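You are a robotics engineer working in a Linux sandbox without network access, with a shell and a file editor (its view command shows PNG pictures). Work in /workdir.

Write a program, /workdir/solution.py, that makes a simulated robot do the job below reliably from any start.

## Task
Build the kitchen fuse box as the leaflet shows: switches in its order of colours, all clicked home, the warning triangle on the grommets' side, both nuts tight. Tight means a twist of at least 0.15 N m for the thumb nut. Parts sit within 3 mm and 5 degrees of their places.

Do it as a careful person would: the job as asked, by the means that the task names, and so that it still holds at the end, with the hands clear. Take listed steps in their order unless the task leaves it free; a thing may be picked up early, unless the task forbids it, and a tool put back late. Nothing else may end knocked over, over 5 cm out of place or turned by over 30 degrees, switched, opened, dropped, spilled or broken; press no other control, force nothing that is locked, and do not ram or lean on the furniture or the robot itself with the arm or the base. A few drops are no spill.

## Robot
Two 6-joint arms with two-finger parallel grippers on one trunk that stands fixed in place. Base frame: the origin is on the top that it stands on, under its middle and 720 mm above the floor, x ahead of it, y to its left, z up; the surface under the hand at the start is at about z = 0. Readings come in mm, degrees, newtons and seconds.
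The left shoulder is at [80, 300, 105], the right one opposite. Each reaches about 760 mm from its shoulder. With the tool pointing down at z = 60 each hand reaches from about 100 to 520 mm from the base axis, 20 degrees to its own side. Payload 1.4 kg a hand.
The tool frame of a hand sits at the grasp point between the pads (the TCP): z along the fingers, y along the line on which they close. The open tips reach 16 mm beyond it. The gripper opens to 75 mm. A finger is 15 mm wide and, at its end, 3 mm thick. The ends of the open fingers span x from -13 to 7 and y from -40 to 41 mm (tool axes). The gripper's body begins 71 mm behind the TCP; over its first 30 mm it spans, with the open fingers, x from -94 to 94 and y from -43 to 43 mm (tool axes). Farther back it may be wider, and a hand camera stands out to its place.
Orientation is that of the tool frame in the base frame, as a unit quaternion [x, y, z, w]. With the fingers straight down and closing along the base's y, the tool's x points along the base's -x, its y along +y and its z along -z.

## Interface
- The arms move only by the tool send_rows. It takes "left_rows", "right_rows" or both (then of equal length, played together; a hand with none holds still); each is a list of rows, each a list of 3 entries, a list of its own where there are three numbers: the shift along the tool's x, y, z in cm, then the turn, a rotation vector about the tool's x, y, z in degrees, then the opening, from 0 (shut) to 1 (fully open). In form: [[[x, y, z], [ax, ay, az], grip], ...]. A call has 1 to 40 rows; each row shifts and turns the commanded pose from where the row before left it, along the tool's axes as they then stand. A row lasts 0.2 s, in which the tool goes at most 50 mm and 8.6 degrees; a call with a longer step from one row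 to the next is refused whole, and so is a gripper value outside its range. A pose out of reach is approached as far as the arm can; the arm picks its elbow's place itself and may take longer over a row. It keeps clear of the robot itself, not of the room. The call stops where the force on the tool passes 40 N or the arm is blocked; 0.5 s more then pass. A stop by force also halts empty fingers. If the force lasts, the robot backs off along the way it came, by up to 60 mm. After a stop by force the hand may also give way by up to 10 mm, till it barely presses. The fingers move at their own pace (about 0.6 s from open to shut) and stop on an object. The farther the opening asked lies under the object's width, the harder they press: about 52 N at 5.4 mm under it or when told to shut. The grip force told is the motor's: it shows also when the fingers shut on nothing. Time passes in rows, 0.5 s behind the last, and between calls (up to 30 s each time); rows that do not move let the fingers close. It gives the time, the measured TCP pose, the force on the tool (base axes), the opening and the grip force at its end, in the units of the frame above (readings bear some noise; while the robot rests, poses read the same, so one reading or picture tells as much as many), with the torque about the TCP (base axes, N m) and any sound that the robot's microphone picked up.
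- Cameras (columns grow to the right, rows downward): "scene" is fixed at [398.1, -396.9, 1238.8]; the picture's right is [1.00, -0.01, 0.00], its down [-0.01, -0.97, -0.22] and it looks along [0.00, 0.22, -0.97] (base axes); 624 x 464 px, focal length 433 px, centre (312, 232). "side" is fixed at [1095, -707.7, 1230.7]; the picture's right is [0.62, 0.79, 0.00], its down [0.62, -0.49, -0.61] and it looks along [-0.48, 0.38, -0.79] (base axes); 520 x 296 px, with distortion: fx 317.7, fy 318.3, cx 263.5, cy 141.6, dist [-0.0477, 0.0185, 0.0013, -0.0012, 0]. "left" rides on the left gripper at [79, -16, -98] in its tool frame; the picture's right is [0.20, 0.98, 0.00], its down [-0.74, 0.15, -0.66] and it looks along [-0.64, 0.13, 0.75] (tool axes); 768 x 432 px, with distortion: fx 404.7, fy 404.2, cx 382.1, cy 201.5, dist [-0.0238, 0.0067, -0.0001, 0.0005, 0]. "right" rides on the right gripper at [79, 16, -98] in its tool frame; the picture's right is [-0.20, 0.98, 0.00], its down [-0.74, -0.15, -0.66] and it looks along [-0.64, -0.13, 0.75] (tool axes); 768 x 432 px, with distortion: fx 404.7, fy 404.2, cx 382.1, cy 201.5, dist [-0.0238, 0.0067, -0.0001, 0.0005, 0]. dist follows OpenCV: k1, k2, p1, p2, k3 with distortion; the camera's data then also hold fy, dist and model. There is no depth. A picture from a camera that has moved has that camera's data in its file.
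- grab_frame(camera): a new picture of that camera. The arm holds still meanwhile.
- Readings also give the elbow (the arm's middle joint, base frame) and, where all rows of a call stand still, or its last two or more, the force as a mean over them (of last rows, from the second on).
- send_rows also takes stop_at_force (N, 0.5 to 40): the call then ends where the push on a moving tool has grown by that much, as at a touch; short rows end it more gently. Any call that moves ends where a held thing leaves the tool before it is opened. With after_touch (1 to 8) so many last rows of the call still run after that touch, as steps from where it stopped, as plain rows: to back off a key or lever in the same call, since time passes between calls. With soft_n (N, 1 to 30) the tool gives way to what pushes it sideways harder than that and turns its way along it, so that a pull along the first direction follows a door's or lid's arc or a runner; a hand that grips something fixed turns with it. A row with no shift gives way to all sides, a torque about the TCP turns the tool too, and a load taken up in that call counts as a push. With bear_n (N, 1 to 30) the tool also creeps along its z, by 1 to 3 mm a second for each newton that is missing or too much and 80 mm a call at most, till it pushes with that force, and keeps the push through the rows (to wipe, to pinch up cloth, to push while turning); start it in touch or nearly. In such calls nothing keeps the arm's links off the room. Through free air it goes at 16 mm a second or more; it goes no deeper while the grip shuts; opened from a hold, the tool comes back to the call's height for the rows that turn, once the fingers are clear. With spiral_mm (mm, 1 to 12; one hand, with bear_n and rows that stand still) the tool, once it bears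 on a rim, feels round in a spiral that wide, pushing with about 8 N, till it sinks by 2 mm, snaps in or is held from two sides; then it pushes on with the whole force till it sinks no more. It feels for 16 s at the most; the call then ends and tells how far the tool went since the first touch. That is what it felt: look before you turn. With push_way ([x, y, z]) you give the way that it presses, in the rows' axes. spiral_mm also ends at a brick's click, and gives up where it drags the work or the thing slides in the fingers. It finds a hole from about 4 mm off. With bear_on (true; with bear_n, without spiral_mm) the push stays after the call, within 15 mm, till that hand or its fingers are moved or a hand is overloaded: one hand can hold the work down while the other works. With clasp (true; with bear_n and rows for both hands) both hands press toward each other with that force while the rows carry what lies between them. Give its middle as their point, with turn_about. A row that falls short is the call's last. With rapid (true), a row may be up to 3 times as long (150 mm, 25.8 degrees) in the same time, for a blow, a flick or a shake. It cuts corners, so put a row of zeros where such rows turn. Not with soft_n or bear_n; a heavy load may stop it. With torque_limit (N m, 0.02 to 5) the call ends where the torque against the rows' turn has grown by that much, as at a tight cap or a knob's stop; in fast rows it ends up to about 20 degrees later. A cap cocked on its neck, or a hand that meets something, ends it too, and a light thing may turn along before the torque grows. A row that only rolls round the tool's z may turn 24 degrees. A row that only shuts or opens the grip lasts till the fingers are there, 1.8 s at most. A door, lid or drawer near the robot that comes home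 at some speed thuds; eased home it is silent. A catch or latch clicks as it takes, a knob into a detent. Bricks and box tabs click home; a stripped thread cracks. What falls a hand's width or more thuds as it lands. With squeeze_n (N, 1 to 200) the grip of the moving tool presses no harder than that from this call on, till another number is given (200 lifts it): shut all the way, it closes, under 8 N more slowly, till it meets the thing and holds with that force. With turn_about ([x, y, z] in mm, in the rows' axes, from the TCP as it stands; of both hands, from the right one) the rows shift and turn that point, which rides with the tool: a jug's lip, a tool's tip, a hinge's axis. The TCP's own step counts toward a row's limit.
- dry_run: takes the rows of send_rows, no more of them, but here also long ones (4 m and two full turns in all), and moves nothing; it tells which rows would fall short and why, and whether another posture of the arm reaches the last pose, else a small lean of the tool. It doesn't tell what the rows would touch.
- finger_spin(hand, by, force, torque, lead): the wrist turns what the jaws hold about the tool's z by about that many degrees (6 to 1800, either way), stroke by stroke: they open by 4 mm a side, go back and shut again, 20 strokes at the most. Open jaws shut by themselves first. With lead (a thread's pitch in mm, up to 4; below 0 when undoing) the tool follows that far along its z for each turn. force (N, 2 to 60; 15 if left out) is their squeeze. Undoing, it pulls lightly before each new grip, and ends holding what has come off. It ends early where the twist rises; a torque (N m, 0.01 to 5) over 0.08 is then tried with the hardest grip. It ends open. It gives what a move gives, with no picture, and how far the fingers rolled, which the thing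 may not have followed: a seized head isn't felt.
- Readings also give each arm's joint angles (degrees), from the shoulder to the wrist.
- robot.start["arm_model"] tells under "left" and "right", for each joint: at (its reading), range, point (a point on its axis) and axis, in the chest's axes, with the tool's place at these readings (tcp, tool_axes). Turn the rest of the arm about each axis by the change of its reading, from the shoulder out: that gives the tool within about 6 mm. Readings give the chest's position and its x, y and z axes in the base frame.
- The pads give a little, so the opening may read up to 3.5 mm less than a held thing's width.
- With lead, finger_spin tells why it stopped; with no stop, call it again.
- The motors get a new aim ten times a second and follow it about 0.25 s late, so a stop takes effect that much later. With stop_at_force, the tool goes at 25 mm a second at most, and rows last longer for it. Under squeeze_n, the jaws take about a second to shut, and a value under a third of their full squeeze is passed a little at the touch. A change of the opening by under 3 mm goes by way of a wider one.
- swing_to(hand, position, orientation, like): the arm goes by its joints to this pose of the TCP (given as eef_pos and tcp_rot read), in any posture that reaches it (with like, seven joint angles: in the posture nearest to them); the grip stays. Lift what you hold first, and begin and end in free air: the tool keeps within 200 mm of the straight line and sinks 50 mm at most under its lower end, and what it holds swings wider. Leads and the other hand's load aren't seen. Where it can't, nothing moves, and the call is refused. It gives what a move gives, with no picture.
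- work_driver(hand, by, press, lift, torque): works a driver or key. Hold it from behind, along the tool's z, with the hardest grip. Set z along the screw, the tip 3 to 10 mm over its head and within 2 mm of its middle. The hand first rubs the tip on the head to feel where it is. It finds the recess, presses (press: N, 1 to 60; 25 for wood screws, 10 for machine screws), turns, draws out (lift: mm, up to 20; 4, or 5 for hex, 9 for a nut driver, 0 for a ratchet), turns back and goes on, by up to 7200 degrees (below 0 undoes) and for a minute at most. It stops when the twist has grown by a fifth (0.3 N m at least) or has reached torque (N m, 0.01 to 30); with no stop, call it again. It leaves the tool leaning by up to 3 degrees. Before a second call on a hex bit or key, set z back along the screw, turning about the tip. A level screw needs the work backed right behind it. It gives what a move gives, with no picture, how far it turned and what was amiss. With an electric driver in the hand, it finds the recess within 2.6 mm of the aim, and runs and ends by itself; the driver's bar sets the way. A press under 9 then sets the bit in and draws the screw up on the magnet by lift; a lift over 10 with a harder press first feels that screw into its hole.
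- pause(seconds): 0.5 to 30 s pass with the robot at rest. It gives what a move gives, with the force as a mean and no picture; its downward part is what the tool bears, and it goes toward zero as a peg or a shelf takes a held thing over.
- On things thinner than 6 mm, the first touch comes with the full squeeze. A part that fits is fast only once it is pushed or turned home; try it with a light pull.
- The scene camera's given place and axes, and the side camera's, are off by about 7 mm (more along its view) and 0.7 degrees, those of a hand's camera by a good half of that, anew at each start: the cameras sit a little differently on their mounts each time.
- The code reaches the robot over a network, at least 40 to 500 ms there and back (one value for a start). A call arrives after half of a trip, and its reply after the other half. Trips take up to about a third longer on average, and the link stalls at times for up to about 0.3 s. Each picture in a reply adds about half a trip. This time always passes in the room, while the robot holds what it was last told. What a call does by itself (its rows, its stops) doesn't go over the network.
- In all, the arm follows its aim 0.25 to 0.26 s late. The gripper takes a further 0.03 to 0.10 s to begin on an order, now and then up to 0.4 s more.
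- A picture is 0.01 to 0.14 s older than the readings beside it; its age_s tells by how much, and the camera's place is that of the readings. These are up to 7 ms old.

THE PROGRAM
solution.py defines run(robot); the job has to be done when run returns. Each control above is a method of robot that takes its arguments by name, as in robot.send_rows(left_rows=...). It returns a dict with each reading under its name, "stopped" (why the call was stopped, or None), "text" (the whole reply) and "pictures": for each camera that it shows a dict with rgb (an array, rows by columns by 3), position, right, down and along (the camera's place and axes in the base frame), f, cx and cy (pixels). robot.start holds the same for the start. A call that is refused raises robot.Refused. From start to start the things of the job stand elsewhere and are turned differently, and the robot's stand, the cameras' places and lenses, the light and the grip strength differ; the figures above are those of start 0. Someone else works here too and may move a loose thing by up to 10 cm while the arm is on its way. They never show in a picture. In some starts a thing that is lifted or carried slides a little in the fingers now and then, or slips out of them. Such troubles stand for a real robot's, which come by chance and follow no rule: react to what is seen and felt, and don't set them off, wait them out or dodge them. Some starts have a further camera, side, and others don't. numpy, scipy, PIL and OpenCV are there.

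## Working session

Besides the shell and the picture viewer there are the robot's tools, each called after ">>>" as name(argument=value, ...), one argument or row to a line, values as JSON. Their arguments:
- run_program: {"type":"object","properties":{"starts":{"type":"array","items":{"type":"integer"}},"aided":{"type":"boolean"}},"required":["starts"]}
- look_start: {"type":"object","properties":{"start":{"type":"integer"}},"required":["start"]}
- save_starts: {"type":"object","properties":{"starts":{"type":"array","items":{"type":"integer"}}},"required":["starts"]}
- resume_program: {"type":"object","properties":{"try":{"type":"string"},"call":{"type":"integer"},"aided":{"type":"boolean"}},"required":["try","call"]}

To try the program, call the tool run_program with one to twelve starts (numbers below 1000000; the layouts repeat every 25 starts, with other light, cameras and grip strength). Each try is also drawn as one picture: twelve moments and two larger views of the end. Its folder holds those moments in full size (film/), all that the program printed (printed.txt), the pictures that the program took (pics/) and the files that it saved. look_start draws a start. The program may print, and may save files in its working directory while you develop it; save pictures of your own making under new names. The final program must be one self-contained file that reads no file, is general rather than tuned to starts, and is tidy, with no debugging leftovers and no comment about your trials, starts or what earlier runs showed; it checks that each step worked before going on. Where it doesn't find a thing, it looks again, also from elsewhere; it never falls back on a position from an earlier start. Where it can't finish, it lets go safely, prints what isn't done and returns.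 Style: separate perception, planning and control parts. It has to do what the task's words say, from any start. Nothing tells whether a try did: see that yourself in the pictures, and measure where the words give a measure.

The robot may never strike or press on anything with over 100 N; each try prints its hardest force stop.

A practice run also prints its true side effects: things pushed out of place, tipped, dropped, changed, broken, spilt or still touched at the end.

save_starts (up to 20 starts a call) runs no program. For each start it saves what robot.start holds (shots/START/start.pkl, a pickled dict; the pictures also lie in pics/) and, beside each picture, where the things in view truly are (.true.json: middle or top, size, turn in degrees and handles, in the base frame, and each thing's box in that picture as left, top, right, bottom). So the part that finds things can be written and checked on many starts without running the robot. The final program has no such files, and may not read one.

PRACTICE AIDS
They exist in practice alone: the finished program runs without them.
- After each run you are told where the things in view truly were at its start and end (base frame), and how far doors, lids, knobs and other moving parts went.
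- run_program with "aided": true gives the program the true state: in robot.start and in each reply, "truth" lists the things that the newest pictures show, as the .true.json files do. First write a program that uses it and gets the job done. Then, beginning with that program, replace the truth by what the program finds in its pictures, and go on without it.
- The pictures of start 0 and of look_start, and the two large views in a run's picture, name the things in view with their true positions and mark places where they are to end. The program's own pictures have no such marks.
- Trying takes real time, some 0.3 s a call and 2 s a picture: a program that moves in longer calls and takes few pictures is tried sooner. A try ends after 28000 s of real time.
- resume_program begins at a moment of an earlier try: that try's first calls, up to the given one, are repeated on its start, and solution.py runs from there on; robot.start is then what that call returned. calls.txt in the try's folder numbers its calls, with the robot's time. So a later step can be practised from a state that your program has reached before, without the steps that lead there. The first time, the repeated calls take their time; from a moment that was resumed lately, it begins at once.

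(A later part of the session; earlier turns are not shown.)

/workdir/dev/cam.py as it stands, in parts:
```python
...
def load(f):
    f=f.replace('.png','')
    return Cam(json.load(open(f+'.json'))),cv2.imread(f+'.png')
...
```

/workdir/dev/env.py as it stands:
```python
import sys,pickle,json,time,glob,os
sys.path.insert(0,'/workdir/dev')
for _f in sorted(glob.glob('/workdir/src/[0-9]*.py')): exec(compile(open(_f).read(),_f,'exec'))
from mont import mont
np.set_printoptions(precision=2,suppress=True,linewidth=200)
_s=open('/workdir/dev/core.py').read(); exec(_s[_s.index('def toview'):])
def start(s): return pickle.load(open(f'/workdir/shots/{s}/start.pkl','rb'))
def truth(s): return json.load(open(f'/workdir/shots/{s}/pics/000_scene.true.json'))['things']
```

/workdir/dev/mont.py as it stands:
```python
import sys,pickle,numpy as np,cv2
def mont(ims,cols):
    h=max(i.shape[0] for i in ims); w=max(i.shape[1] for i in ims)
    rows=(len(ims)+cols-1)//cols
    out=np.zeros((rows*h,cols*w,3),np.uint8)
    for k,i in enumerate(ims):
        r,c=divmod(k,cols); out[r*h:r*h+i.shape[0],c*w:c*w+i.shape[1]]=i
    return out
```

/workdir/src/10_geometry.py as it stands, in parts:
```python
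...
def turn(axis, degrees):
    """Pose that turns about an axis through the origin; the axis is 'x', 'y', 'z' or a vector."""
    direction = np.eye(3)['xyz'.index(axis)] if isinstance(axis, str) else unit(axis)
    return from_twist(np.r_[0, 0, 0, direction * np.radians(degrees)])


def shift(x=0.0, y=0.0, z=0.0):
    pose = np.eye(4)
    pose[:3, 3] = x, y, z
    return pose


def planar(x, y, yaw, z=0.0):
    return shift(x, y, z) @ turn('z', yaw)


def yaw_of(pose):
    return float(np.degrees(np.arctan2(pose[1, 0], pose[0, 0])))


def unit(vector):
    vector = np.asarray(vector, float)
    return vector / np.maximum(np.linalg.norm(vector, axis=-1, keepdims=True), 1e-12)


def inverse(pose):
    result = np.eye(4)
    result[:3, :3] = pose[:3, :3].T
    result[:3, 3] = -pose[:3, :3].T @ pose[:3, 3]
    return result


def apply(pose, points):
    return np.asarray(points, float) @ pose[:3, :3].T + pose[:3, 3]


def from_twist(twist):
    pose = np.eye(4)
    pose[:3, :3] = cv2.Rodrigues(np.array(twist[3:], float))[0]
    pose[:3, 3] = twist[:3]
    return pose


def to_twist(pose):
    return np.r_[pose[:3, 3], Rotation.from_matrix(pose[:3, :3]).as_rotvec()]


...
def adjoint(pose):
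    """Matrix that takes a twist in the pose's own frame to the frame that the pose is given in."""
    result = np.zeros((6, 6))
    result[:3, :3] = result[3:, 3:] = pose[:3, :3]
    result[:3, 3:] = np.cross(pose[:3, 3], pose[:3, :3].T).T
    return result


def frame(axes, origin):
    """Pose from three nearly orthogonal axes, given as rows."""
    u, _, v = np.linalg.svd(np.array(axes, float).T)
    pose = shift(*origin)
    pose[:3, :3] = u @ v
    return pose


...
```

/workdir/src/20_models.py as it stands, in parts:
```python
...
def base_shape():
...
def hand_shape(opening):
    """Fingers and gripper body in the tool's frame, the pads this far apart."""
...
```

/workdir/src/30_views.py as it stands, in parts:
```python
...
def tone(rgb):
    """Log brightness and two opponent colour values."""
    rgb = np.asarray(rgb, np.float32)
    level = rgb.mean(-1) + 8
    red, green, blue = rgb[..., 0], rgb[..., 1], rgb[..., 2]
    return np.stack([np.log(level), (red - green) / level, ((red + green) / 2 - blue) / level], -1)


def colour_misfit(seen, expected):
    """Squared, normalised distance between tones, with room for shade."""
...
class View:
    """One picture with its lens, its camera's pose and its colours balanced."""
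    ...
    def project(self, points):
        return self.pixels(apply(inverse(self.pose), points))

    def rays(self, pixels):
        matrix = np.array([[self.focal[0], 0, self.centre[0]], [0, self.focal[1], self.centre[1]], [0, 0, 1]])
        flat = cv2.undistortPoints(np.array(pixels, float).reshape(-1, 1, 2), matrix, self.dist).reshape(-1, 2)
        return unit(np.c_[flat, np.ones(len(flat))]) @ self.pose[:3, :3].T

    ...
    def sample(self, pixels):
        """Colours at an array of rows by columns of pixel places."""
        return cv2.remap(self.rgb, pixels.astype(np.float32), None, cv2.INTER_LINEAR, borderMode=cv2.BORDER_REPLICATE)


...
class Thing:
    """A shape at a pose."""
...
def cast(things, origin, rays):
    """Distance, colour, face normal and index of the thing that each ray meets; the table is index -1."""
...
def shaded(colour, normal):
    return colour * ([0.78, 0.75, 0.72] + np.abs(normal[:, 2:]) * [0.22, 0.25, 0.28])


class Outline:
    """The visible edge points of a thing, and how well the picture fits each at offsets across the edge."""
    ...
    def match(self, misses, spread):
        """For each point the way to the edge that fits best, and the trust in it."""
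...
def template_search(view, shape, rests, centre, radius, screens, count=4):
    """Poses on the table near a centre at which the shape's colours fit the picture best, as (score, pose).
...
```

```bash
cd /workdir/src && cat > 15_kinematics.py <<'EOF'


class Kinematics:
    """One arm's geometry: a turret, three parallel joints and two wrist joints whose axes meet."""

    USED = [0, 1, 3, 4, 5, 6]

    def __init__(self, start, side):
        model = start['arm_model'][side]
        chest = frame(start['chest axes'], start['chest position'])
        self.home = np.array(model['at'], float)[self.USED]
        self.limits = np.array(model['range'], float)[self.USED]
        self.points = apply(chest, np.array(model['point'])[self.USED])
        self.axes = unit(np.array(model['axis'])[self.USED] @ chest[:3, :3].T)
        self.tool = chest @ frame(model['tool_axes'], model['tcp'])
        self.base = self.points[0] * [1, 1, 0]
        along = np.linalg.lstsq(np.c_[self.axes[4], -self.axes[5]], self.points[5] - self.points[4], rcond=None)[0]
        self.wrist = self.points[4] + along[0] * self.axes[4]
        self.radial = np.cross(self.axes[1], self.axes[0])

    def chain(self, joints):
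        """Tool poses, points on the joint axes and the axes, for an array of postures."""
        angles = np.radians(np.asarray(joints, float) - self.home)
        rotation, offset = np.broadcast_to(np.eye(3), angles.shape[:-1] + (3, 3)), np.zeros(angles.shape[:-1] + (3,))
        points, axes = [], []
        for index, (point, axis) in enumerate(zip(self.points, self.axes)):
            points.append(rotation @ point + offset)
            axes.append(rotation @ axis)
            cross = np.cross(np.eye(3), axis)
            angle = angles[..., index, None, None]
            rotation = rotation @ (np.eye(3) + np.sin(angle) * cross + (1 - np.cos(angle)) * (cross @ cross))
            offset = points[-1] - rotation @ point
        motion = np.zeros(angles.shape[:-1] + (4, 4))
        motion[..., :3, :3], motion[..., :3, 3], motion[..., 3, 3] = rotation, offset, 1
        return motion @ self.tool, np.stack(points, -2), np.stack(axes, -2)

    def forward(self, joints):
        return self.chain(joints)[0]

    def jacobian(self, joints):
        """Twist of the tool in its own frame for each degree of each joint."""
        tool, points, axes = self.chain(joints)
        rotation = tool[:3, :3].T
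        return np.radians(np.vstack([rotation @ np.cross(axes, tool[:3, 3] - points).T, rotation @ axes.T]))

    def solve(self, poses):
        """Postures for an array of tool poses, with the elbow up; NaN where there is none."""
        def angle(axis, a, b):
            return np.arctan2((np.cross(a, b) * axis).sum(-1), (a * b).sum(-1) - (a * axis).sum(-1) * (b * axis).sum(-1))

        def rotated(axis, by, vector):
            by = by[..., None]
            parallel = (vector * axis).sum(-1, keepdims=True) * axis
            return parallel + (vector - parallel) * np.cos(by) + np.cross(axis, vector) * np.sin(by)

        def flat(vector):
            return vector @ self.radial + 1j * (vector @ up)

        up, pitch, yaw, roll = self.axes[[0, 1, 4, 5]]
        motion = np.asarray(poses) @ inverse(self.tool)
        wrist = motion[..., :3, :3] @ self.wrist + motion[..., :3, 3] - self.base
        first = angle(up, self.wrist - self.base, wrist)
        wrist, new_roll, rolled = (rotated(up, -first, v) for v in (wrist, motion[..., :3, :3] @ roll, motion[..., :3, :3] @ yaw))
        new_yaw = unit(np.cross(new_roll, pitch)) * np.sign(np.cross(roll, pitch) @ yaw)
        bend = angle(pitch, yaw, new_yaw)
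        fifth = angle(new_yaw, rotated(pitch, bend, roll), new_roll)
        sixth = angle(new_roll, new_yaw, rolled)
        upper, fore = flat(self.points[2] - self.points[1]), flat(self.points[3] - self.points[2])
        goal = flat(wrist + self.base - self.points[1]) + flat(self.points[3] - self.wrist) * np.exp(-1j * bend)
        cosine = (abs(goal) ** 2 - abs(upper) ** 2 - abs(fore) ** 2) / (2 * abs(upper * fore))
        third = np.arccos(np.where(np.abs(cosine) < 1, cosine, np.nan)) + np.angle(fore / upper)
        second = np.angle(upper + fore * np.exp(-1j * np.nan_to_num(third))) - np.angle(goal)
        steps = np.stack([first, second, third, bend - second - third, fifth, sixth], -1)
        return (self.home + np.degrees(steps) + 180) % 360 - 180

    def leeway(self, joints):
        """Degrees left to the nearest joint limit; negative where there is no posture."""
        return np.nan_to_num(np.minimum(joints - self.limits[:, 0], self.limits[:, 1] - joints).min(-1), nan=-90)

    def weight(self, joints):
        """Rough torque of the arm's own weight on each joint, in N m."""
        tool, points, axes = self.chain(joints)
        masses = np.array([1.0, 0.9, 0.4, 0.4, 0.8])
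        centres = np.array([points[1:3].mean(0), points[2:4].mean(0), points[4], points[5], apply(tool, [-44, 0, -100])])
        torques = np.einsum('mjk,jk->mj', np.cross(centres[:, None] - points, [0, 0, -9.81e-3]), axes)
        return masses @ np.tril(torques, 1)
EOF
cd ../dev && python3 - <<'EOF'
from env import *
rng=np.random.default_rng(0)
for s in(0,3):
  for h in('left','right'):
    K=Kinematics(start(s),h); q=rng.uniform([-100,-40,20,-80,30,-110],[100,90,160,80,150,110],(500,6)); T=K.forward(q); t=time.time(); q2=K.solve(T); t=time.time()-t
    r=np.linalg.norm((T@inverse(K.tool)@np.r_[K.wrist,1])[:,:2]-K.base[:2],axis=1)
    e=np.abs(q2-q).max(1); print(np.nanpercentile(e,[50,70,80,90]),np.isnan(e).mean(),t,apply(inverse(K.tool),K.wrist),K.weight(K.home))
# stiffness from force readings
L=pickle.load(open('../runs/005_start0/log.pkl','rb')); st=L[0][2]
print(st['pictures']['right']['right'].tolist(),L[5][2].keys())
for h in('right','left'):
    K=Kinematics(st,h); aim=K.tool.copy(); X=[];Y=[]
    for n,k,o,t in L:
        if n=='send_rows' and h+'_rows' in k:
            for r in k[h+'_rows']: aim=aim@from_twist(np.r_[np.array(r[0])*10,np.radians(r[1])])
            q=np.array(o[h+'_joint angles'])[K.USED]; d=K.solve(aim)-q
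            if np.abs(d).max()>4: break
            T=K.forward(q); W=np.r_[T[:3,:3].T@o[h+'_contact_force']/1000,T[:3,:3].T@o[h+'_moment']]
            X.append(d); Y.append(np.degrees(K.jacobian(q)).T@W)
    X=np.array(X);Y=np.array(Y); print(h,len(X))
    for j in range(6):
        c=np.polyfit(np.radians(X[:,j]),Y[:,j],1); print(j,c,np.std(Y[:,j]-np.polyval(c,np.radians(X[:,j]))).round(3),np.median(X[X[:,j]>0,j]).round(2),np.median(X[X[:,j]<0,j]).round(2))
EOF
```

```text
[0.01 0.01 0.01 0.02] 0.0 0.0034096240997314453 [ -44.06    0.   -166.22] [ 0.    8.48  5.22  0.15  0.01 -0.  ]
[0.01 0.01 0.02 0.04] 0.0 0.003069162368774414 [ -43.99   -0.04 -166.36] [0.   8.53 5.21 0.15 0.01 0.  ]
[0.02 0.02 0.03 0.07] 0.0 0.002720355987548828 [ -44.     -0.04 -166.28] [ 0.    8.23  5.24  0.17  0.   -0.  ]
[0.02 0.02 0.03 0.08] 0.0 0.0030608177185058594 [ -44.04    0.07 -166.35] [ 0.    8.55  5.2   0.15  0.01 -0.  ]
[0.2087, 0.9778, 0.0188] dict_keys(['stopped', 'text', 'taken', 'truth', 'pictures'])
right 20
0 [-11.06  -0.01] 0.188 0.45 -0.54
1 [23.61  0.19] 0.19 0.87 -1.26
2 [-66.47   0.04] 0.522 1.11 -1.15
3 [ 8.83 -0.11] 0.996 0.94 -1.24
4 [12.8  -0.21] 0.174 0.61 -0.19
5 [-4.09  0.  ] 0.087 1.3 -0.81
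left 27
0 [-17.14   0.03] 0.173 0.5 -0.56
1 [17.43  0.05] 0.293 1.31 -1.07
2 [-77.11  -0.06] 0.459 0.89 -1.24
3 [25.82 -0.14] 0.998 0.88 -0.88
4 [ 6.48 -0.17] 0.221 0.82 -0.09
5 [1.77 0.  ] 0.14 1.94 -1.26
```

```bash
cd /workdir/src && cat > 35_fitting.py <<'EOF'

# ======================================================================================================
# Perception: fitting shapes to pictures
# ======================================================================================================


class Fit:
    """A thing's pose as a picture shows it: the twist from the expected pose, and how sure that is."""

    def __init__(self, twist, information, support, cover, size):
        self.twist, self.information, self.support, self.cover, self.size = twist, information, support, cover, size

    @property
    def good(self):
        return self.size >= 20 and self.support > 0.3 and self.cover > 0.5 and self.support + self.cover > 1.05

    def __repr__(self):
        return f'edges {self.support:.2f} of {self.size}, colours {self.cover:.2f}'


NO_FIT = Fit(np.zeros(6), np.zeros((6, 6)), 0.0, 0.0, 0)


def colour_cover(view, thing, others):
    """Share of the thing's visible faces that show its colours, small faces counting for more."""
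    pixels = view.project(apply(thing.pose, thing.shape.corners))
    low, high = np.maximum(pixels.min(0), 2), np.minimum(pixels.max(0), view.size - 3)
    if (high <= low).any():
        return 0.0
    step = max(1.0, np.sqrt(np.prod(high - low) / 1500))
    grid = np.stack(np.meshgrid(np.arange(low[0], high[0], step), np.arange(low[1], high[1], step)), -1)
    _, colour, normal, owner = cast([thing] + others, view.pose[:3, 3], view.rays(grid))
    own = owner == 0
    if own.sum() < 10:
        return 0.0
    seen = tone(view.sample(grid)).reshape(-1, 3)[own]
    misfit = colour_misfit(seen, tone(shaded(colour[own], normal[own])))
    agrees = np.exp(-(misfit / 10) ** 2) * np.where(colour_misfit(seen, tone(WOOD)) + 1 < misfit, 0.2, 1)
    labels = np.unique(colour[own], axis=0, return_inverse=True)[1]
    weights = np.bincount(labels)[labels] ** -0.5
    return float(weights @ agrees / weights.sum())


def descend(view, outline, relative, twist, stiffness, spreads):
    """Gauss-Newton steps toward the edges in the picture, held back by a prior on the twist."""
    worth = 40 / (40 + len(outline)) / 0.5 ** 2
    for spread in spreads:
        pose = relative @ from_twist(twist)
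        way, trust = outline.match(outline.misses(view, pose), spread)
        slopes = outline.slopes(view, pose)
        weighted = slopes * (trust * worth / spread ** 2)[:, None]
        information = weighted.T @ slopes
        twist = twist + np.linalg.solve(information + stiffness, weighted.T @ way - stiffness @ twist)
    return twist, information


def align(view, thing, others, prior, within=14.0):
    """Fits a thing to a picture. The prior is the covariance of its twist; within bounds the search, in pixels."""
    relative = inverse(view.pose) @ thing.pose
    stiffness = np.linalg.inv(prior)
    outline = Outline(view, thing, others, 4, 120)
    if len(outline) < 10:
        return NO_FIT
    slopes = outline.slopes(view, relative)
    search = np.linalg.inv(stiffness + slopes.T @ slopes / len(outline) / within ** 2)
    blur = float(np.sqrt(np.mean(((slopes @ search) * slopes).sum(1))))
    twist = np.zeros(6)
    if blur > 0.8:
        outline = Outline(view, thing, others, min(3 * blur + 4, 36), 150)
        slopes = outline.slopes(view, relative)
        coarse = float(np.clip(blur / 3, 1.2, 3))
        kernel = np.exp(-0.5 * ((outline.offsets[:, None] - np.arange(-outline.reach, outline.reach + 1)[:, None]) / coarse) ** 2)
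        table = np.minimum((outline.fit[:, None] * kernel).max(2), 0.5) * outline.weight[:, None]
        table[:, [0, -1]] = 0
        draws = np.random.default_rng(0).normal(size=(3000, 6)) * np.linspace(0, 1.5, 3000)[:, None]
        twists = draws @ np.linalg.cholesky(search).T
        misses = twists @ slopes.T
        cells = np.clip(np.rint(misses).astype(int) + outline.reach, 0, 2 * outline.reach)
        scores = table[np.arange(len(outline)), cells].sum(1) / outline.weight.sum() - 0.001 * (draws ** 2).sum(1)
        results = []
        for _ in range(5):
            best = scores.argmax()
            scores[np.sqrt(((misses - misses[best]) ** 2).mean(1)) < coarse] = -1
            twist = descend(view, outline, relative, twists[best], stiffness, coarse * np.array([1.3, 1, 1, 0.7]))[0]
            twist = descend(view, outline, relative, twist, stiffness, (1.2, 1))[0]
            support = outline.support(outline.misses(view, relative @ from_twist(twist)))
            results.append((support - 0.004 * twist @ stiffness @ twist, twist))
        twist = max(results, key=lambda result: result[0])[1]
    outline = Outline(view, Thing(thing.shape, thing.pose @ from_twist(twist)), others, 5)
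    if len(outline) < 10:
        return NO_FIT
    twist, information = descend(view, outline, relative, twist, stiffness, (1.6, 1.2, 1, 1))
    support = outline.support(outline.misses(view, relative @ from_twist(twist)))
    cover = colour_cover(view, Thing(thing.shape, thing.pose @ from_twist(twist)), others)
    return Fit(twist, information, support, cover, len(outline))


def spreads(across, up, tilt, yaw):
    """Standard deviations of a twist, from mm and degrees."""
    return np.r_[across, across, up, np.radians([tilt, tilt, yaw])]


class Belief:
    """Joint uncertainty of all estimates: a Kalman filter over blocks of six numbers.

    Each block has an owner with a method correct(change) that holds the estimate itself.
    """

    def __init__(self):
        self.covariance = np.zeros((0, 0))
        self.slots = {}

    def reset(self, owner, covariance):
        """Makes the owner's error independent of all others."""
        if owner not in self.slots:
            self.slots[owner] = slice(len(self.covariance), len(self.covariance) + 6)
            self.covariance = np.pad(self.covariance, (0, 6))
        self.fade(owner, np.zeros(6))
        self.loosen(owner, covariance)

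    def fade(self, owner, factors):
        slot = self.slots[owner]
        self.covariance[slot] *= factors[:, None]
        self.covariance[:, slot] *= factors

    def loosen(self, owner, covariance):
        """Adds a covariance matrix, or independent standard deviations."""
        slot = self.slots[owner]
        self.covariance[slot, slot] += covariance if np.ndim(covariance) == 2 else np.diag(np.square(covariance))

    def matrix(self, terms):
        result = np.zeros((6, len(self.covariance)))
        for owner, factor in terms:
            result[:, self.slots[owner]] += factor
        return result

    def spread(self, terms):
        """Covariance of a sum of (owner, matrix) terms."""
        matrix = self.matrix(terms)
        return matrix @ self.covariance @ matrix.T

    def rewrite(self, owner, terms):
        """Makes the owner's error the given sum of errors, as when a part changes hands."""
        change = np.eye(len(self.covariance))
        change[self.slots[owner]] = self.matrix(terms)
        self.covariance = change @ self.covariance @ change.T

    def update(self, terms, prior, fit):
        """Takes in a fit of the twist that the terms describe."""
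        link = self.covariance @ self.matrix(terms).T
        change = link @ np.linalg.solve(prior, fit.twist)
        self.covariance -= link @ fit.information @ np.linalg.solve(np.eye(6) + prior @ fit.information, link.T)
        self.covariance = (self.covariance + self.covariance.T) / 2
        for owner, slot in self.slots.items():
            owner.correct(change[slot])


class Numbers:
    """Six estimated numbers."""

    def __init__(self, belief, spread, value=0.0):
        self.value = np.zeros(6) + value
        belief.reset(self, np.array(spread, float))

    def correct(self, change):
        self.value += change


class Link:
    """An estimated pose, relative to the room, to a hand or to another link."""

    def __init__(self, belief, local, spread, parent=None):
        self.local, self.parent = local, parent
        belief.reset(self, spread)

    def correct(self, change):
        self.local = self.local @ from_twist(change)

    @property
    def pose(self):
        return self.local if self.parent is None else self.parent.pose @ self.local

    def terms(self):
        """The error of the pose, as a twist in its own frame, in terms of the estimates' errors."""
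        inherited = [] if self.parent is None else carried(self.parent.terms(), self.local)
        return inherited + [(self, np.eye(6))]


def carried(terms, relative, sign=1):
    """The same twist, in a frame that lies at a relative pose."""
    return [(owner, sign * adjoint(inverse(relative)) @ factor) for owner, factor in terms]


class Hand:
    """Where a tool truly is, given its arm's joint readings and what the pictures have taught."""

    SLACK = np.array([0.15, 0.12, 0.15, 0.25, 0.25, 0.3])

    def __init__(self, belief, start, side):
        self.belief, self.side = belief, side
        self.model = Kinematics(start, side)
        self.joints = self.model.home.copy()
        self.opening = start[side + '_grip_width']
        self.offset = Numbers(belief, [1.5, 1.5, 2, 2.5, 2.5, 3])
        self.sag = Numbers(belief, [0.001, 0.1, 0.15, 0.3, 0.3, 0.001])
        self.slack = Numbers(belief, self.SLACK)
        self.given_mount = inverse(self.model.tool) @ View(start['pictures'][side]).pose
        self.camera = Link(belief, self.given_mount, spreads(2.5, 3, 0.4, 0.4), self)

    def error(self, joints):
        return self.offset.value + self.slack.value + self.sag.value * self.model.weight(joints)

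    @property
    def pose(self):
        return self.model.forward(self.joints + self.error(self.joints))

    @property
    def shape(self):
        return hand_shape(round(self.opening, 1))

    def terms(self):
        jacobian = self.model.jacobian(self.joints + self.error(self.joints))
        return [(self.offset, jacobian), (self.slack, jacobian), (self.sag, jacobian * self.model.weight(self.joints))]

    def readings_for(self, pose):
        """The joint readings at which the tool truly has a pose."""
        joints = self.model.solve(pose)
        return joints - self.error(joints - self.offset.value)

    def moved_to(self, joints):
        """Takes in new readings; the farther a joint has turned, the less its slack is known."""
        kept = np.exp(-np.abs(joints - self.joints) / 12)
        self.slack.value *= kept
        self.belief.fade(self.slack, kept)
        self.belief.loosen(self.slack, self.SLACK * np.sqrt(1 - kept ** 2))
        self.joints = joints
EOF
cat > 50_arm.py <<'EOF'

# ======================================================================================================
# Control: one arm
# ======================================================================================================


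class Trouble(Exception):
    """A step did not go as planned."""


class Arm:
    """Moves one arm by its joints, making up for their friction and their softness."""

    STIFFNESS = np.array([80.0, 80.0, 80.0, 10.0, 10.0, 10.0])

    def __init__(self, robot, hand):
        self.robot, self.hand, self.side, self.model = robot, hand, hand.side, hand.model
        self.aim = self.model.tool.copy()
        self.grip = 1.0
        self.lag = np.outer([-1, 1], [0.5, 1.2, 1.15, 1.25, 0.95, 0.85])
        self.reply = robot.start

    def read(self, reply):
        """Takes in a reply's readings; the tool's position refines the rounded joint angles."""
        self.reply = reply
        joints = np.array(reply[self.side + '_joint angles'])[self.model.USED]
        tool = self.model.forward(joints)
        jacobian = tool[:3, :3] @ self.model.jacobian(joints)[:3]
        miss = np.array(reply[self.side + '_eef_pos']) - tool[:3, 3]
        self.hand.moved_to(joints + jacobian.T @ np.linalg.solve(jacobian @ jacobian.T + 6 * np.eye(3), miss))
        self.hand.opening = reply[self.side + '_grip_width']
        if 'commanded pose is now the measured one' in reply['text']:
            self.aim = self.model.forward(self.hand.joints)

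    def rows(self, postures, start):
        """Rows that take the commanded pose through the postures."""
        rows = []
        for pose in self.model.forward(np.clip(postures, *(self.model.limits + [0.7, -0.7]).T)):
            count = int(max(gap(start, pose)[0] / 48, gap(start, pose)[1] / 8.4)) + 1
            for remaining in range(count, 0, -1):
                step = to_twist(inverse(start) @ pose) / remaining
                rows.append([(step[:3] / 10).tolist(), np.degrees(step[3:]).tolist(), float(self.grip)])
                start = start @ from_twist(step)
        return rows

    def send(self, postures, **options):
        rows = self.rows(postures, self.aim)
        for first in range(0, len(rows), 40):
            batch = rows[first:first + 40]
            reply = self.robot.send_rows(**{self.side + '_rows': batch}, **options)
            for move, rotation, _ in batch:
                self.aim = self.aim @ from_twist(np.r_[np.array(move) * 10, np.radians(rotation)])
            self.read(reply)
            if reply['stopped']:
                return False
        return True

    def led(self, postures):
        """The postures, each pushed ahead by the friction of the joints that turn on the way to it."""
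        steps = np.diff(np.vstack([self.hand.joints, postures]), axis=0)
        return postures + np.where(steps > 0, self.lag[1], self.lag[0]) * np.minimum(np.abs(steps) / 0.02, 1)

    def follow(self, postures, rest=3):
        """Goes through the postures and comes to rest at the last, with no pull left on the joints."""
        postures = np.array(postures)
        before = np.vstack([self.hand.joints, postures])[-2]
        aims = self.led(postures)
        done = self.send(np.vstack([aims] + [aims[-1]] * rest + [postures[-1] + self.lag.mean(0)]))
        return done

    def line(self, joints, pace=1.0):
        """Postures on the straight way through joint space, easing in and out."""
        start = self.hand.joints
        distance, angle = gap(*self.model.forward([start, joints]))
        count = int(max(distance / 30, angle / 5.5, np.abs(joints - start).max() / 5.5) / pace) + 1
        return start + np.linspace(0, 1, count + 1)[1:, None] * (joints - start)
EOF
cd ../dev && cat > build.sh <<'EOF'
#!/bin/bash
# build.sh [extra files...] : concatenates the modules (and experiment files) into solution.py
cd /workdir; cat src/[0-9]*.py "$@" > solution.py; python3 -c "import ast;ast.parse(open('solution.py').read())" && wc -l solution.py
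EOF
chmod +x build.sh; cat > x_rec.py <<'EOF'

import pickle, time
np.set_printoptions(precision=2,suppress=True,linewidth=200)
class Rec:
    def __init__(s,r): s.r=r; s.start=r.start; s.Refused=r.Refused; s.log=[('start',{},r.start,None)]; s.tag=None
    def __getattr__(s,n):
        f=getattr(s.r,n)
        def call(**k):
            o=f(**k); s.log.append((n,k,o,s.tag)); return o
        return call
    def save(s): pickle.dump(s.log,open('log.pkl','wb'))
DOWN=turn('y',180)
def aimed(hand,target,dist,azim,tilt,side=0):
    """tool pose so that the camera looks at target"""
    R=turn('z',azim)@turn('y',-tilt)@DOWN@turn('x',side)
    cam=R@hand.camera.local
    ray=cam[:3,:3]@unit([0,-0.25,1])
    R[:3,3]=np.array(target)-ray*dist-cam[:3,3]
    return R
EOF
cat > x1.py <<'EOF'
def run(robot):
    r=Rec(robot); b=Belief(); rng=np.random.default_rng(1)
    try:
        hand=Hand(b,r.start,'right'); arm=Arm(r,hand); K=hand.model
        def go(T,**k):
            q=K.solve(T); r.tag=('go',q); arm.follow(arm.line(q),**k); print('go',(hand.joints-q),arm.reply['stopped'])
        home=planar(330,-250,15,215)@turn('y',-22)@DOWN
        go(home); n=0
        while n<26:
            T=aimed(hand,[335+rng.uniform(-20,20),-180+rng.uniform(-30,30),20],rng.uniform(230,330),rng.uniform(-70,120),rng.uniform(-25,25),rng.uniform(-25,25))
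            q=K.solve(T)
            if K.leeway(q)<5 or T[2,3]<150 or T[0,3]>410 or np.hypot(T[0,3]-60,T[1,3]+300)<170 or T[2,2]>-0.8: continue
            mid=K.forward(arm.line(q))
            if mid[:,2,3].min()<145: continue
            n+=1; go(T); r.grab_frame(camera='right')
            if n%3==0:
                for k in range(3):
                    q=hand.joints+rng.choice([-1,1],6)*rng.uniform(0.3,1.5,6); r.tag=('small',q); arm.follow([q],rest=3+k); print('small',hand.joints-q)
                r.grab_frame(camera='right')
        # press tests on the table
        go(planar(250,-420,-30,150)@DOWN); arm.grip=0
        P=planar(270,-470,-38,30)@DOWN
        go(shift(z=60)@P); go(P); q=hand.joints.copy()
        for z in (-5,-10,-15,-20):
            q=K.solve(shift(z=z)@P); r.tag=('down',q); arm.follow([q]); print('down',z,hand.joints-q,arm.reply['right_eef_pos'],arm.reply['right_contact_force'],arm.reply['right_moment'])
        q=hand.joints.copy(); T=K.forward(q)
        for F in (0,5,10,15,20,25,30,20,10,0):
            d=np.degrees(np.degrees(K.jacobian(q)).T@np.r_[T[:3,:3].T@[0,0,-F*1e-3],0,0,0]/arm.STIFFNESS)
            r.tag=('press',q,F); arm.send([q+d]*5); print('press',F,d,hand.joints-q,arm.reply['right_eef_pos'],arm.reply['right_contact_force'],arm.reply['right_moment'],arm.reply['stopped'])
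            if F in(0,15,30): r.grab_frame(camera='right')
        print(arm.reply['text'])
        go(shift(z=100)@P)
    finally: r.save()
EOF
./build.sh dev/x_rec.py dev/x1.py
```

```text
1054 solution.py
```

>>> run_program(
  starts=[0],
  aided=true,
)

```text
start 0: the program ran to its end; ended at 226 s after 109 calls; force stops 0; side effects: none; picture: runs/007_start0/film.png
truly, at the start (base frame, mm): busbar comb middle [97.0, 127.0, 5.0], turned -54.0 degrees; cable grommet middle [178.0, -248.0, 10.0], turned 167.0 degrees; cable grommet middle [187.0, -358.0, 10.0], turned -32.0 degrees; fuse box cover middle [623.0, -469.0, 34.0], turned -174.0 degrees; red main switch middle [589.0, 159.0, 41.0], turned 19.0 degrees; surge protector base middle [449.0, 232.0, 29.0], turned 143.0 degrees; black leakage switch middle [173.0, 314.0, 41.0], turned 157.0 degrees; purple hob breaker middle [355.0, 99.0, 41.0], turned -87.0 degrees; blue oven breaker middle [298.0, -12.0, 41.0], turned -87.0 degrees; yellow socket breaker middle [361.0, 213.0, 41.0], turned -119.0 degrees; orange fridge breaker middle [349.0, 48.0, 41.0], turned -86.0 degrees; green light breaker middle [397.0, 149.0, 41.0], turned -86.0 degrees; surge cartridge middle [237.0, 179.0, 12.0], turned 174.0 degrees; blue neutral bar middle [305.0, -387.0, 12.0], turned -61.0 degrees; green earth bar middle [526.0, 287.0, 12.0], turned -115.0 degrees; clear window middle [388.0, -568.0, 9.0], turned -18.0 degrees
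truly, at the end (base frame, mm): busbar comb middle [97.0, 127.0, 5.0], turned -54.0 degrees; cable grommet middle [178.0, -248.0, 10.0], turned 167.0 degrees; cable grommet middle [187.0, -358.0, 10.0], turned -32.0 degrees; fuse box cover middle [623.0, -469.0, 34.0], turned -174.0 degrees; red main switch middle [589.0, 159.0, 41.0], turned 19.0 degrees; surge protector base middle [449.0, 232.0, 29.0], turned 143.0 degrees; black leakage switch middle [173.0, 314.0, 41.0], turned 157.0 degrees; purple hob breaker middle [355.0, 99.0, 41.0], turned -87.0 degrees; blue oven breaker middle [298.0, -12.0, 41.0], turned -87.0 degrees; yellow socket breaker middle [361.0, 213.0, 41.0], turned -119.0 degrees; orange fridge breaker middle [349.0, 48.0, 41.0], turned -86.0 degrees; green light breaker middle [397.0, 149.0, 41.0], turned -86.0 degrees; surge cartridge middle [237.0, 179.0, 12.0], turned 174.0 degrees; blue neutral bar middle [305.0, -387.0, 12.0], turned -61.0 degrees; green earth bar middle [526.0, 287.0, 12.0], turned -115.0 degrees; clear window middle [388.0, -568.0, 9.0], turned -18.0 degrees
267.8, -469.7, 17.0] [0.3, 1.4, 2.2] [-0.06, 0.0, -0.02]
down -20 [-0.13 -0.72 -0.75  1.79  0.19 -0.04] [267.9, -469.8, 16.9] [-1.3, -0.3, 5.8] [-0.06, -0.03, -0.02]
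press 0 [0. 0. 0. 0. 0. 0.] [ 0.05  0.   -0.06  0.14  0.03  0.09] [267.8, -469.5, 17.2] [-0.8, 0.3, 1.1] [-0.04, -0.07, 0.01] None
press 5 [ 0.    0.89  0.66 -1.3  -0.03  0.  ] [ 0.05 -0.    0.01  0.01  0.03  0.09] [267.9, -469.6, 16.9] [1.5, -0.6, 4.6] [0.04, 0.07, -0.01] None
press 10 [ 0.    1.78  1.32 -2.6  -0.07  0.01] [ 0.14  0.1  -0.05  0.05  0.04  0.09] [268.1, -469.3, 16.7] [0.4, 0.1, 8.8] [0.05, 0.02, 0.03] None
press 15 [ 0.    2.67  1.98 -3.9  -0.1   0.01] [-0.01  0.08  0.02 -0.06  0.01 -0.  ] [267.8, -469.8, 16.5] [-0.2, -1.1, 13.2] [0.08, 0.09, 0.03] None
press 20 [ 0.    3.56  2.64 -5.19 -0.14  0.02] [ 0.07  0.11  0.04 -0.07  0.02 -0.  ] [267.9, -469.5, 16.2] [1.3, -1.3, 18.6] [0.07, 0.09, -0.05] None
press 25 [ 0.    4.44  3.3  -6.49 -0.17  0.02] [-0.1   0.18  0.03 -0.06 -0.1  -0.  ] [267.6, -469.8, 16.0] [-0.4, -0.3, 22.0] [0.0, 0.0, 0.01] None
press 30 [ 0.    5.33  3.96 -7.79 -0.21  0.02] [-0.02  0.21  0.09 -0.12 -0.09 -0.  ] [267.6, -469.4, 15.6] [-0.3, 0.5, 26.9] [0.07, 0.11, 0.01] None
press 20 [ 0.    3.56  2.64 -5.19 -0.14  0.02] [-0.01  0.11  0.05 -0.07  0.   -0.  ] [267.7, -469.7, 16.2] [0.8, -0.3, 19.6] [0.0, 0.02, 0.01] None
press 10 [ 0.    1.78  1.32 -2.6  -0.07  0.01] [ 0.03  0.07 -0.    0.03  0.04 -0.01] [267.7, -469.7, 16.7] [-0.4, 1.6, 10.2] [-0.01, -0.07, -0.01] None
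press 0 [0. 0. 0. 0. 0. 0.] [-0.01 -0.02 -0.04  0.17  0.01  0.1 ] [267.5, -469.5, 17.3] [-0.5, 1.2, 0.8] [-0.03, -0.05, 0.0] None
t: 223.2
left_eef_pos: [398.2, 291.4, 117.2]
left_tcp_rot: [-0.004, 1.0, -0.01, -0.001]
left_contact_force: [-0.3, -0.4, 0.5]
left_mean force: [-0.16, -0.24, -0.31]
left_moment: [0.0, -0.01, -0.02]
left_grip_width: 75.1
left_grasp_force: 0.0
left_joint angles: [0.7, 24.8, 0.0, 76.1, 79.1, 88.9, 1.2]
left_elbow: [189.4, 298.5, 343.0]
right_eef_pos: [267.5, -469.5, 17.3]
right_tcp_rot: [0.327, 0.945, 0.0, -0.004]
right_contact_force: [-0.5, 1.2, 0.8]
right_mean force: [-0.28, 0.89, 2.11]
right_moment: [-0.03, -0.05, 0.0]
right_grip_width: 0.2
right_grasp_force: 40.4
right_joint angles: [-39.0, 14.0, 0.0, 114.1, 52.3, 90.2, -0.8]
right_elbow: [125.1, -351.8, 360.1]
right joints allow a turn about the tool's z of: [120.0, -120.0]
chest position: [0.1, -0.1, 105.0]
chest axes: [[1.0, 0.0, 0.0], [0.0, 1.0, 0.0], [0.0, 0.0, 1.0]]
go [ 0.02 -0.14 -0.09  0.13  0.12 -0.05] None
```

```bash
cd /workdir/dev && head -24 ../runs/007_start0/printed.txt && cat > t7.py <<'EOF'
from env import *
L=pickle.load(open('../runs/007_start0/log.pkl','rb')); st=L[0][2]
b=Belief(); hand=Hand(b,st,'right'); arm=Arm(None,hand); K=hand.model
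box=None; sh=base_shape(); rows=[]; E=[]; prev=hand.joints; d=np.zeros(6); ims=[]
for i,(n,k,o,t) in enumerate(L[1:]):
    if n=='send_rows':
        arm.read(o); dq=hand.joints-prev; d=np.where(np.abs(dq)>.2,np.sign(dq),d); prev=hand.joints
        if t[0] in('go','small'): E.append(np.r_[t[0]=='go',np.sign(dq),hand.joints-t[1],K.weight(hand.joints),np.abs(dq)])
        continue
    v=View(o['pictures']['right']); q=K.solve(v.pose@inverse(hand.given_mount)); cr=q-hand.joints; hand.moved_to(q)
    if t[0]=='press': break
    v.pose=hand.camera.pose; t0=time.time()
    H=Thing(hand.shape,hand.pose); terms=carried(hand.camera.terms()[-1:],inverse(hand.camera.local),-1); S=b.spread(terms)+np.diag(spreads(.15,.15,.05,.05)**2)
    f=align(v,H,[],S); 
    if f.good: b.update(terms,S,f)
    v.pose=hand.camera.pose; H=Thing(hand.shape,hand.pose); within=14
    if box is None:
        r=template_search(v,sh,[turn('z',a) for a in range(-102,-77,3)],np.array([322.,-193]),60,[H]); box=Link(b,r[0][1],spreads(30,.3,.1,8)); within=6
    terms=box.terms()+carried(hand.camera.terms(),inverse(v.pose)@box.pose,-1); S=b.spread(terms)+np.diag(spreads(.15,.15,.05,.05)**2)
    g=align(v,Thing(sh,box.pose),[H],S,within)
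    rel=inverse(v.pose)@box.pose@from_twist(g.twist)
    if g.good: b.update(terms,S,g); rows.append((q,d.copy(),rel,g.information,t[0]))
    if i<12 or not g.good or i>80: print(i,f,'|',g,g.twist*[1,1,1,57,57,57],round(time.time()-t0,2),np.abs(cr).max().round(2))
print(hand.offset.value,hand.sag.value,to_twist(inverse(hand.given_mount)@hand.camera.local)*[1,1,1,57,57,57],box.pose[:3,3],yaw_of(box.pose),np.sqrt(np.diag(b.covariance)).round(2))
pickle.dump((rows,hand.camera.local,box.pose),open('cal7.pkl','wb'))
E=np.array(E)
for go in(1,0):
  for s in(-1,1):
    print(go,s,'mean',np.array([E[(E[:,0]==go)&(E[:,1+j]==s),7+j].mean() for j in range(6)]),'sd',np.array([E[(E[:,0]==go)&(E[:,1+j]==s),7+j].std() for j in range(6)]))
EOF
python3 t7.py
```

```text
go [ 0.   -0.21  0.28  0.2   0.11  0.03] None
go [ 0.08 -0.29  0.09  0.41  0.02  0.33] None
go [ 0.07  0.49  0.36  0.1   0.26 -0.05] None
go [ 0.09  0.1   0.3  -0.18  0.15 -0.08] None
small [-0.15 -0.21  0.46 -0.2  -0.33 -0.12]
small [-0.09  0.17  0.13 -0.03 -0.31 -0.2 ]
small [ 0.04  0.03  0.75 -0.13  0.09 -0.02]
go [ 0.    0.27 -0.12  0.27  0.11 -0.06] None
go [-0.19 -0.53  0.44  0.03  0.33 -0.03] None
go [ 0.03 -0.36  0.12  0.44 -0.21  0.04] None
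small [ 0.06  0.38  0.22 -0.34 -0.26  0.03]
small [ 0.09 -0.32 -0.2   0.49  0.2   0.37]
small [ 0.24 -0.37 -0.25  0.2  -0.17  0.14]
go [-0.03  0.17  0.53 -0.24  0.13 -0.18] None
go [-0.17 -0.   -0.04 -0.5   0.15 -0.37] None
go [-0.02 -0.24  0.21  0.08  0.05  0.12] None
small [-0.16 -0.03 -0.27  0.45  0.04 -0.45]
small [-0.15 -0.5   0.2   0.26  0.06 -0.07]
small [-0.08 -0.43  0.11  0.24 -0.16 -0.05]
go [ 0.06 -0.38  0.19  0.06 -0.21 -0.02] None
go [ 0.44 -0.69  0.15 -0.68  0.61  0.52] None
go [-0.01  0.23  0.35 -0.15 -0.39  0.06] None
small [-0.13  0.23  0.36 -0.16  0.18  0.09]
small [0.13 0.72 0.02 0.09 0.27 0.44]Traceback (most recent call last):
  File "/workdir/dev/t7.py", line 3, in <module>
    b=Belief(); hand=Hand(b,st,'right'); arm=Arm(None,hand); K=hand.model
                                             ~~~^^^^^^^^^^^
  File "/workdir/src/50_arm.py", line 21, in __init__
    self.reply = robot.start
                 ^^^^^^^^^^^
AttributeError: 'NoneType' object has no attribute 'start'
```

```bash
cd /workdir/dev && sed -i 's/arm=Arm(None,hand)/import types; arm=Arm(types.SimpleNamespace(start=st),hand)/' t7.py && python3 t7.py
```

```text
2 edges 0.42 of 150, colours 0.68 | edges 0.71 of 594, colours 0.94 [ -9.72   8.72 -10.56  -2.2   -2.75  -0.92] 0.78 0.43
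4 edges 0.40 of 150, colours 0.73 | edges 0.73 of 575, colours 0.96 [ 0.97 -0.8   1.94 -0.18 -0.05 -0.28] 0.25 0.2
6 edges 0.68 of 150, colours 0.64 | edges 0.70 of 500, colours 0.96 [ 0.89 -2.97 -2.19 -0.38 -0.01  0.05] 0.23 0.34
10 edges 0.66 of 150, colours 0.64 | edges 0.70 of 453, colours 0.96 [ 0.34 -0.16 -0.02  0.08  0.04 -0.04] 0.2 0.4
82 edges 0.33 of 148, colours 0.67 | edges 0.68 of 606, colours 0.95 [ 0.66 -0.17 -0.07 -0.03 -0.06 -0.07] 0.24 0.22
84 edges 0.47 of 148, colours 0.62 | edges 0.68 of 575, colours 0.98 [-0.03 -0.88 -0.33 -0.12  0.02 -0.04] 0.23 0.45
86 edges 0.45 of 148, colours 0.75 | edges 0.69 of 574, colours 0.95 [ 0.55  0.9   0.49  0.16 -0.09  0.02] 0.24 0.09
[-0.8   0.02 -1.02 -2.61 -0.63  2.15] [ 0.   -0.01  0.06  0.28  0.14 -0.  ] [ 0.13 -0.47 -1.13  0.01  0.27 -0.23] [ 346.81 -179.2     0.05] -90.35913778493237 [0.87 0.24 0.7  0.19 0.1  0.17 0.   0.04 0.12 0.16 0.24 0.   0.15 0.12 0.15 0.25 0.23 0.3  0.1  0.07 0.05 0.   0.   0.   4.37 1.96 0.3  0.   0.   0.02]
1 -1 mean [ 0.03 -0.19  0.14  0.16  0.19  0.16] sd [0.16 0.27 0.17 0.32 0.15 0.31]
1 1 mean [ 0.02  0.22  0.09  0.09 -0.15 -0.05] sd [0.1  0.26 0.21 0.21 0.22 0.15]
0 -1 mean [ 0.03 -0.2   0.01  0.22  0.19 -0.08] sd [0.13 0.21 0.22 0.16 0.09 0.17]
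0 1 mean [-0.02  0.47  0.21 -0.07 -0.2   0.16] sd [0.09 0.26 0.23 0.15 0.07 0.19]
```

```bash
cd /workdir/dev && cat > t8.py <<'EOF'
from env import *
import types
L=pickle.load(open('../runs/007_start0/log.pkl','rb')); st=L[0][2]
b=Belief(); hand=Hand(b,st,'right'); arm=Arm(types.SimpleNamespace(start=st),hand); K=hand.model; prev=hand.joints; aim=K.tool.copy()
for i,(n,k,o,t) in enumerate(L[1:48]):
    if n=='send_rows':
        arm.read(o); dq=hand.joints-prev; prev=hand.joints
        print(t[0][:2],len(k['right_rows']),o['t'],'dq',dq.round(1),'err',hand.joints-t[1],'ref',hand.joints-np.array(o['right_joint angles'])[K.USED])
    else:
        v=View(o['pictures']['right']); q=K.solve(v.pose@inverse(hand.given_mount)); print('   pic',o['taken'],q-hand.joints,(v.pose@inverse(hand.given_mount))[:3,3]-arm.reply['right_eef_pos'])
EOF
python3 t8.py | cut -c1-170
```

```text
go 10 2.7 dq [  9.5 -32.4  16.6  -6.1  -0.6  -5.4] err [ 0.   -0.21  0.28  0.2   0.11  0.03] ref [ 0.03 -0.01  0.01  0.02 -0.02  0.01]
go 16 6.6 dq [ 21.  -21.   28.9  -5.1  12.  -42.4] err [ 0.08 -0.29  0.09  0.41  0.02  0.33] ref [ 0.02  0.    0.01  0.   -0.01  0.  ]
   pic  [-0.41  0.35 -0.2  -0.23 -0.08 -0.43] [ 2.15 -0.33  0.21]
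go 23 12.2 dq [ 0.3 10.6 -8.1 -2.2 -7.8 99.4] err [ 0.07  0.49  0.36  0.1   0.26 -0.05] ref [-0.02  0.04 -0.02 -0.06  0.01  0.01]
   pic  [ 0.2   0.    0.07 -0.05  0.08  0.16] [-0.4   0.55 -0.27]
go 14 15.9 dq [-24.4  22.5 -18.6  13.9 -14.8  23.7] err [ 0.09  0.1   0.3  -0.18  0.15 -0.08] ref [ 0.06 -0.02  0.04  0.05 -0.02 -0.01]
   pic  [ 0.32 -0.04  0.02 -0.04  0.    0.34] [-0.22  1.58  0.11]
sm 5 17.8 dq [ 1.  -1.3 -0.4  1.1  0.7 -1.4] err [-0.15 -0.21  0.46 -0.2  -0.33 -0.12] ref [-0.03 -0.01 -0.02 -0.01  0.01  0.  ]
sm 6 19.7 dq [-1.6 -0.4  0.7  0.4  0.3 -1.4] err [-0.09  0.17  0.13 -0.03 -0.31 -0.2 ] ref [-0.01 -0.04  0.02  0.05  0.01 -0.01]
sm 7 21.8 dq [-0.8  1.1  1.6 -1.1 -1.2 -1.2] err [ 0.04  0.03  0.75 -0.13  0.09 -0.02] ref [ 0.02 -0.01  0.01  0.02 -0.01 -0.  ]
   pic  [ 0.4   0.01 -0.05 -0.04  0.03  0.35] [-0.05  1.86  0.09]
go 8 24.3 dq [ -0.9  -1.5   2.4  -1.7  -5.7 -16.9] err [ 0.    0.27 -0.12  0.27  0.11 -0.06] ref [-0.04 -0.03  0.    0.03  0.02 -0.01]
   pic  [ 0.3  -0.11  0.11 -0.11 -0.    0.3 ] [-0.38  1.51  0.01]
go 35 32.3 dq [  -5.4  -17.1   13.1   -4.1    0.2 -167.4] err [-0.19 -0.53  0.44  0.03  0.33 -0.03] ref [ 0.02 -0.02 -0.03 -0.   -0.02 -0.  ]
   pic  [ 0.1   0.56 -0.38 -0.19  0.04  0.11] [ 2.5   0.19 -0.27]
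go 10 35.2 dq [ 30.1  -7.   10.8 -13.6  29.   18.1] err [ 0.03 -0.36  0.12  0.44 -0.21  0.04] ref [ 0.01 -0.01 -0.    0.   -0.01  0.  ]
   pic  [-0.26  0.51 -0.41 -0.2  -0.07 -0.23] [2.63 0.31 0.49]
sm 5 37.1 dq [-0.7  1.6 -0.1  0.5  0.5  0.9] err [ 0.06  0.38  0.22 -0.34 -0.26  0.03] ref [ 0.04 -0.02 -0.02 -0.   -0.02 -0.  ]
sm 6 39.0 dq [ 0.9 -1.6 -1.2 -0.8 -1.   1.4] err [ 0.09 -0.32 -0.2   0.49  0.2   0.37] ref [-0.01  0.02 -0.04 -0.05  0.01 -0.01]
sm 7 41.0 dq [-0.1 -1.8 -1.2  1.4  0.8 -0.9] err [ 0.24 -0.37 -0.25  0.2  -0.17  0.14] ref [ 0.05 -0.01 -0.03 -0.02 -0.02 -0.  ]
   pic  [-0.16  0.53 -0.45 -0.14 -0.1  -0.22] [2.39 0.73 0.57]
go 9 43.8 dq [-17.   22.1 -20.1  16.1 -19.1  -4.5] err [-0.03  0.17  0.53 -0.24  0.13 -0.18] ref [-0.02 -0.03 -0.02  0.01  0.02  0.  ]
   pic  [-0.08  0.56 -0.56 -0.01  0.01 -0.09] [ 2.63  0.15 -0.02]
go 36 51.9 dq [-25.6  -8.8   9.8  -1.3 -21.7 149.6] err [-0.17 -0.   -0.04 -0.5   0.15 -0.37] ref [ 0.03  0.    0.02  0.01 -0.01 -0.  ]
   pic  [ 0.38 -0.2   0.11 -0.15  0.04  0.42] [-0.18  1.49  0.21]
go 32 59.3 dq [   2.5   -3.8   -1.1    1.2    7.9 -144.6] err [-0.02 -0.24  0.21  0.08  0.05  0.12] ref [ 0.03 -0.01 -0.01  0.01 -0.02  0.  ]
   pic  [-0.02  0.47 -0.32 -0.17 -0.02 -0.  ] [ 2.22 -0.51 -0.17]
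sm 5 61.2 dq [-1.2 -0.8 -1.4 -0.1 -0.7 -1.4] err [-0.16 -0.03 -0.27  0.45  0.04 -0.45] ref [ 0.01  0.01  0.02  0.01 -0.01  0.  ]
sm 6 63.1 dq [-1.3 -1.8  0.9 -1.2 -1.2  1.4] err [-0.15 -0.5   0.2   0.26  0.06 -0.07] ref [ 0.03  0.01  0.04  0.03 -0.02  0.01]
sm 7 65.2 dq [-1.1 -1.   0.5 -0.6  0.9 -0.8] err [-0.08 -0.43  0.11  0.24 -0.16 -0.05] ref [ 0.02 -0.02 -0.02 -0.   -0.01 -0.  ]
   pic  [ 0.04  0.39 -0.18 -0.29  0.02  0.04] [ 2.13 -0.47 -0.37]
go 16 69.3 dq [51.4 -2.9  3.8 -5.7 30.8 65.4] err [ 0.06 -0.38  0.19  0.06 -0.21 -0.02] ref [ 0.02 -0.03 -0.08 -0.03 -0.01 -0.  ]
   pic  [-0.46  0.15 -0.06 -0.14 -0.14 -0.37] [ 1.46 -0.85 -0.26]
go 17 73.7 dq [-42.8 -10.3  10.8  -0.6 -31.4 -69.9] err [ 0.44 -0.69  0.15 -0.68  0.61  0.52] ref [-0.02  0.01  0.02  0.01  0.01  0.  ]
   pic  [-0.01  0.51 -0.18 -0.38  0.    0.03] [ 2.45 -0.31 -0.25]
go 24 79.4 dq [ 25.2  20.5 -16.6   2.8  16.2 108.3] err [-0.01  0.23  0.35 -0.15 -0.39  0.06] ref [ 0.02 -0.06 -0.03  0.04 -0.02  0.  ]
   pic  [-0.11  0.01  0.12 -0.07  0.04 -0.08] [ 0.17 -0.59 -0.67]
sm 5 81.3 dq [ 0.6  1.7 -1.1  1.3 -0.2 -1.2] err [-0.13  0.23  0.36 -0.16  0.18  0.09] ref [-0.02  0.01 -0.03 -0.03  0.01 -0.  ]
sm 6 83.2 dq [ 1.2  1.9  1.   1.3 -0.6  1. ] err [0.13 0.72 0.02 0.09 0.27 0.44] ref [ 0.02 -0.02 -0.02  0.   -0.02  0.01]
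sm 7 85.3 dq [ 0.6 -1.4  0.7  1.   0.5  0.8] err [ 0.1  -0.11  0.01 -0.08 -0.24  0.25] ref [ 0.04 -0.02 -0.05 -0.02 -0.03  0.01]
   pic  [-0.05  0.03  0.09 -0.06 -0.01 -0.07] [ 0.01 -0.3  -0.52]
go 26 91.4 dq [ -13.2   -4.7    2.4   -6.2   -8.4 -115.7] err [ 0.05 -0.21  0.14  0.24 -0.03  0.08] ref [ 0.02 -0.03  0.02  0.04 -0.01  0.01]
   pic  [-0.07  0.56 -0.5  -0.13 -0.02  0.02] [2.88 0.07 0.28]
go 23 97.0 dq [ 24.8   8.4  -6.3   5.7  22.5 104.2] err [ 0.    0.34  0.06  0.07 -0.25 -0.17] ref [ 0.04 -0.   -0.04 -0.03 -0.03  0.01]
   pic  [-0.23  0.08 -0.03 -0.04  0.   -0.17] [ 0.81 -0.83 -0.18]
go 19 101.7 dq [ -2.3  -7.1  -2.8   3.8  -1.1 -76.7] err [ 0.3  -0.2   0.16 -0.06  0.4   0.46] ref [ 0.05 -0.01 -0.    0.01 -0.03  0.  ]
   pic  [-0.33  0.48 -0.42 -0.14 -0.07 -0.3 ] [2.8  0.05 0.16]
```

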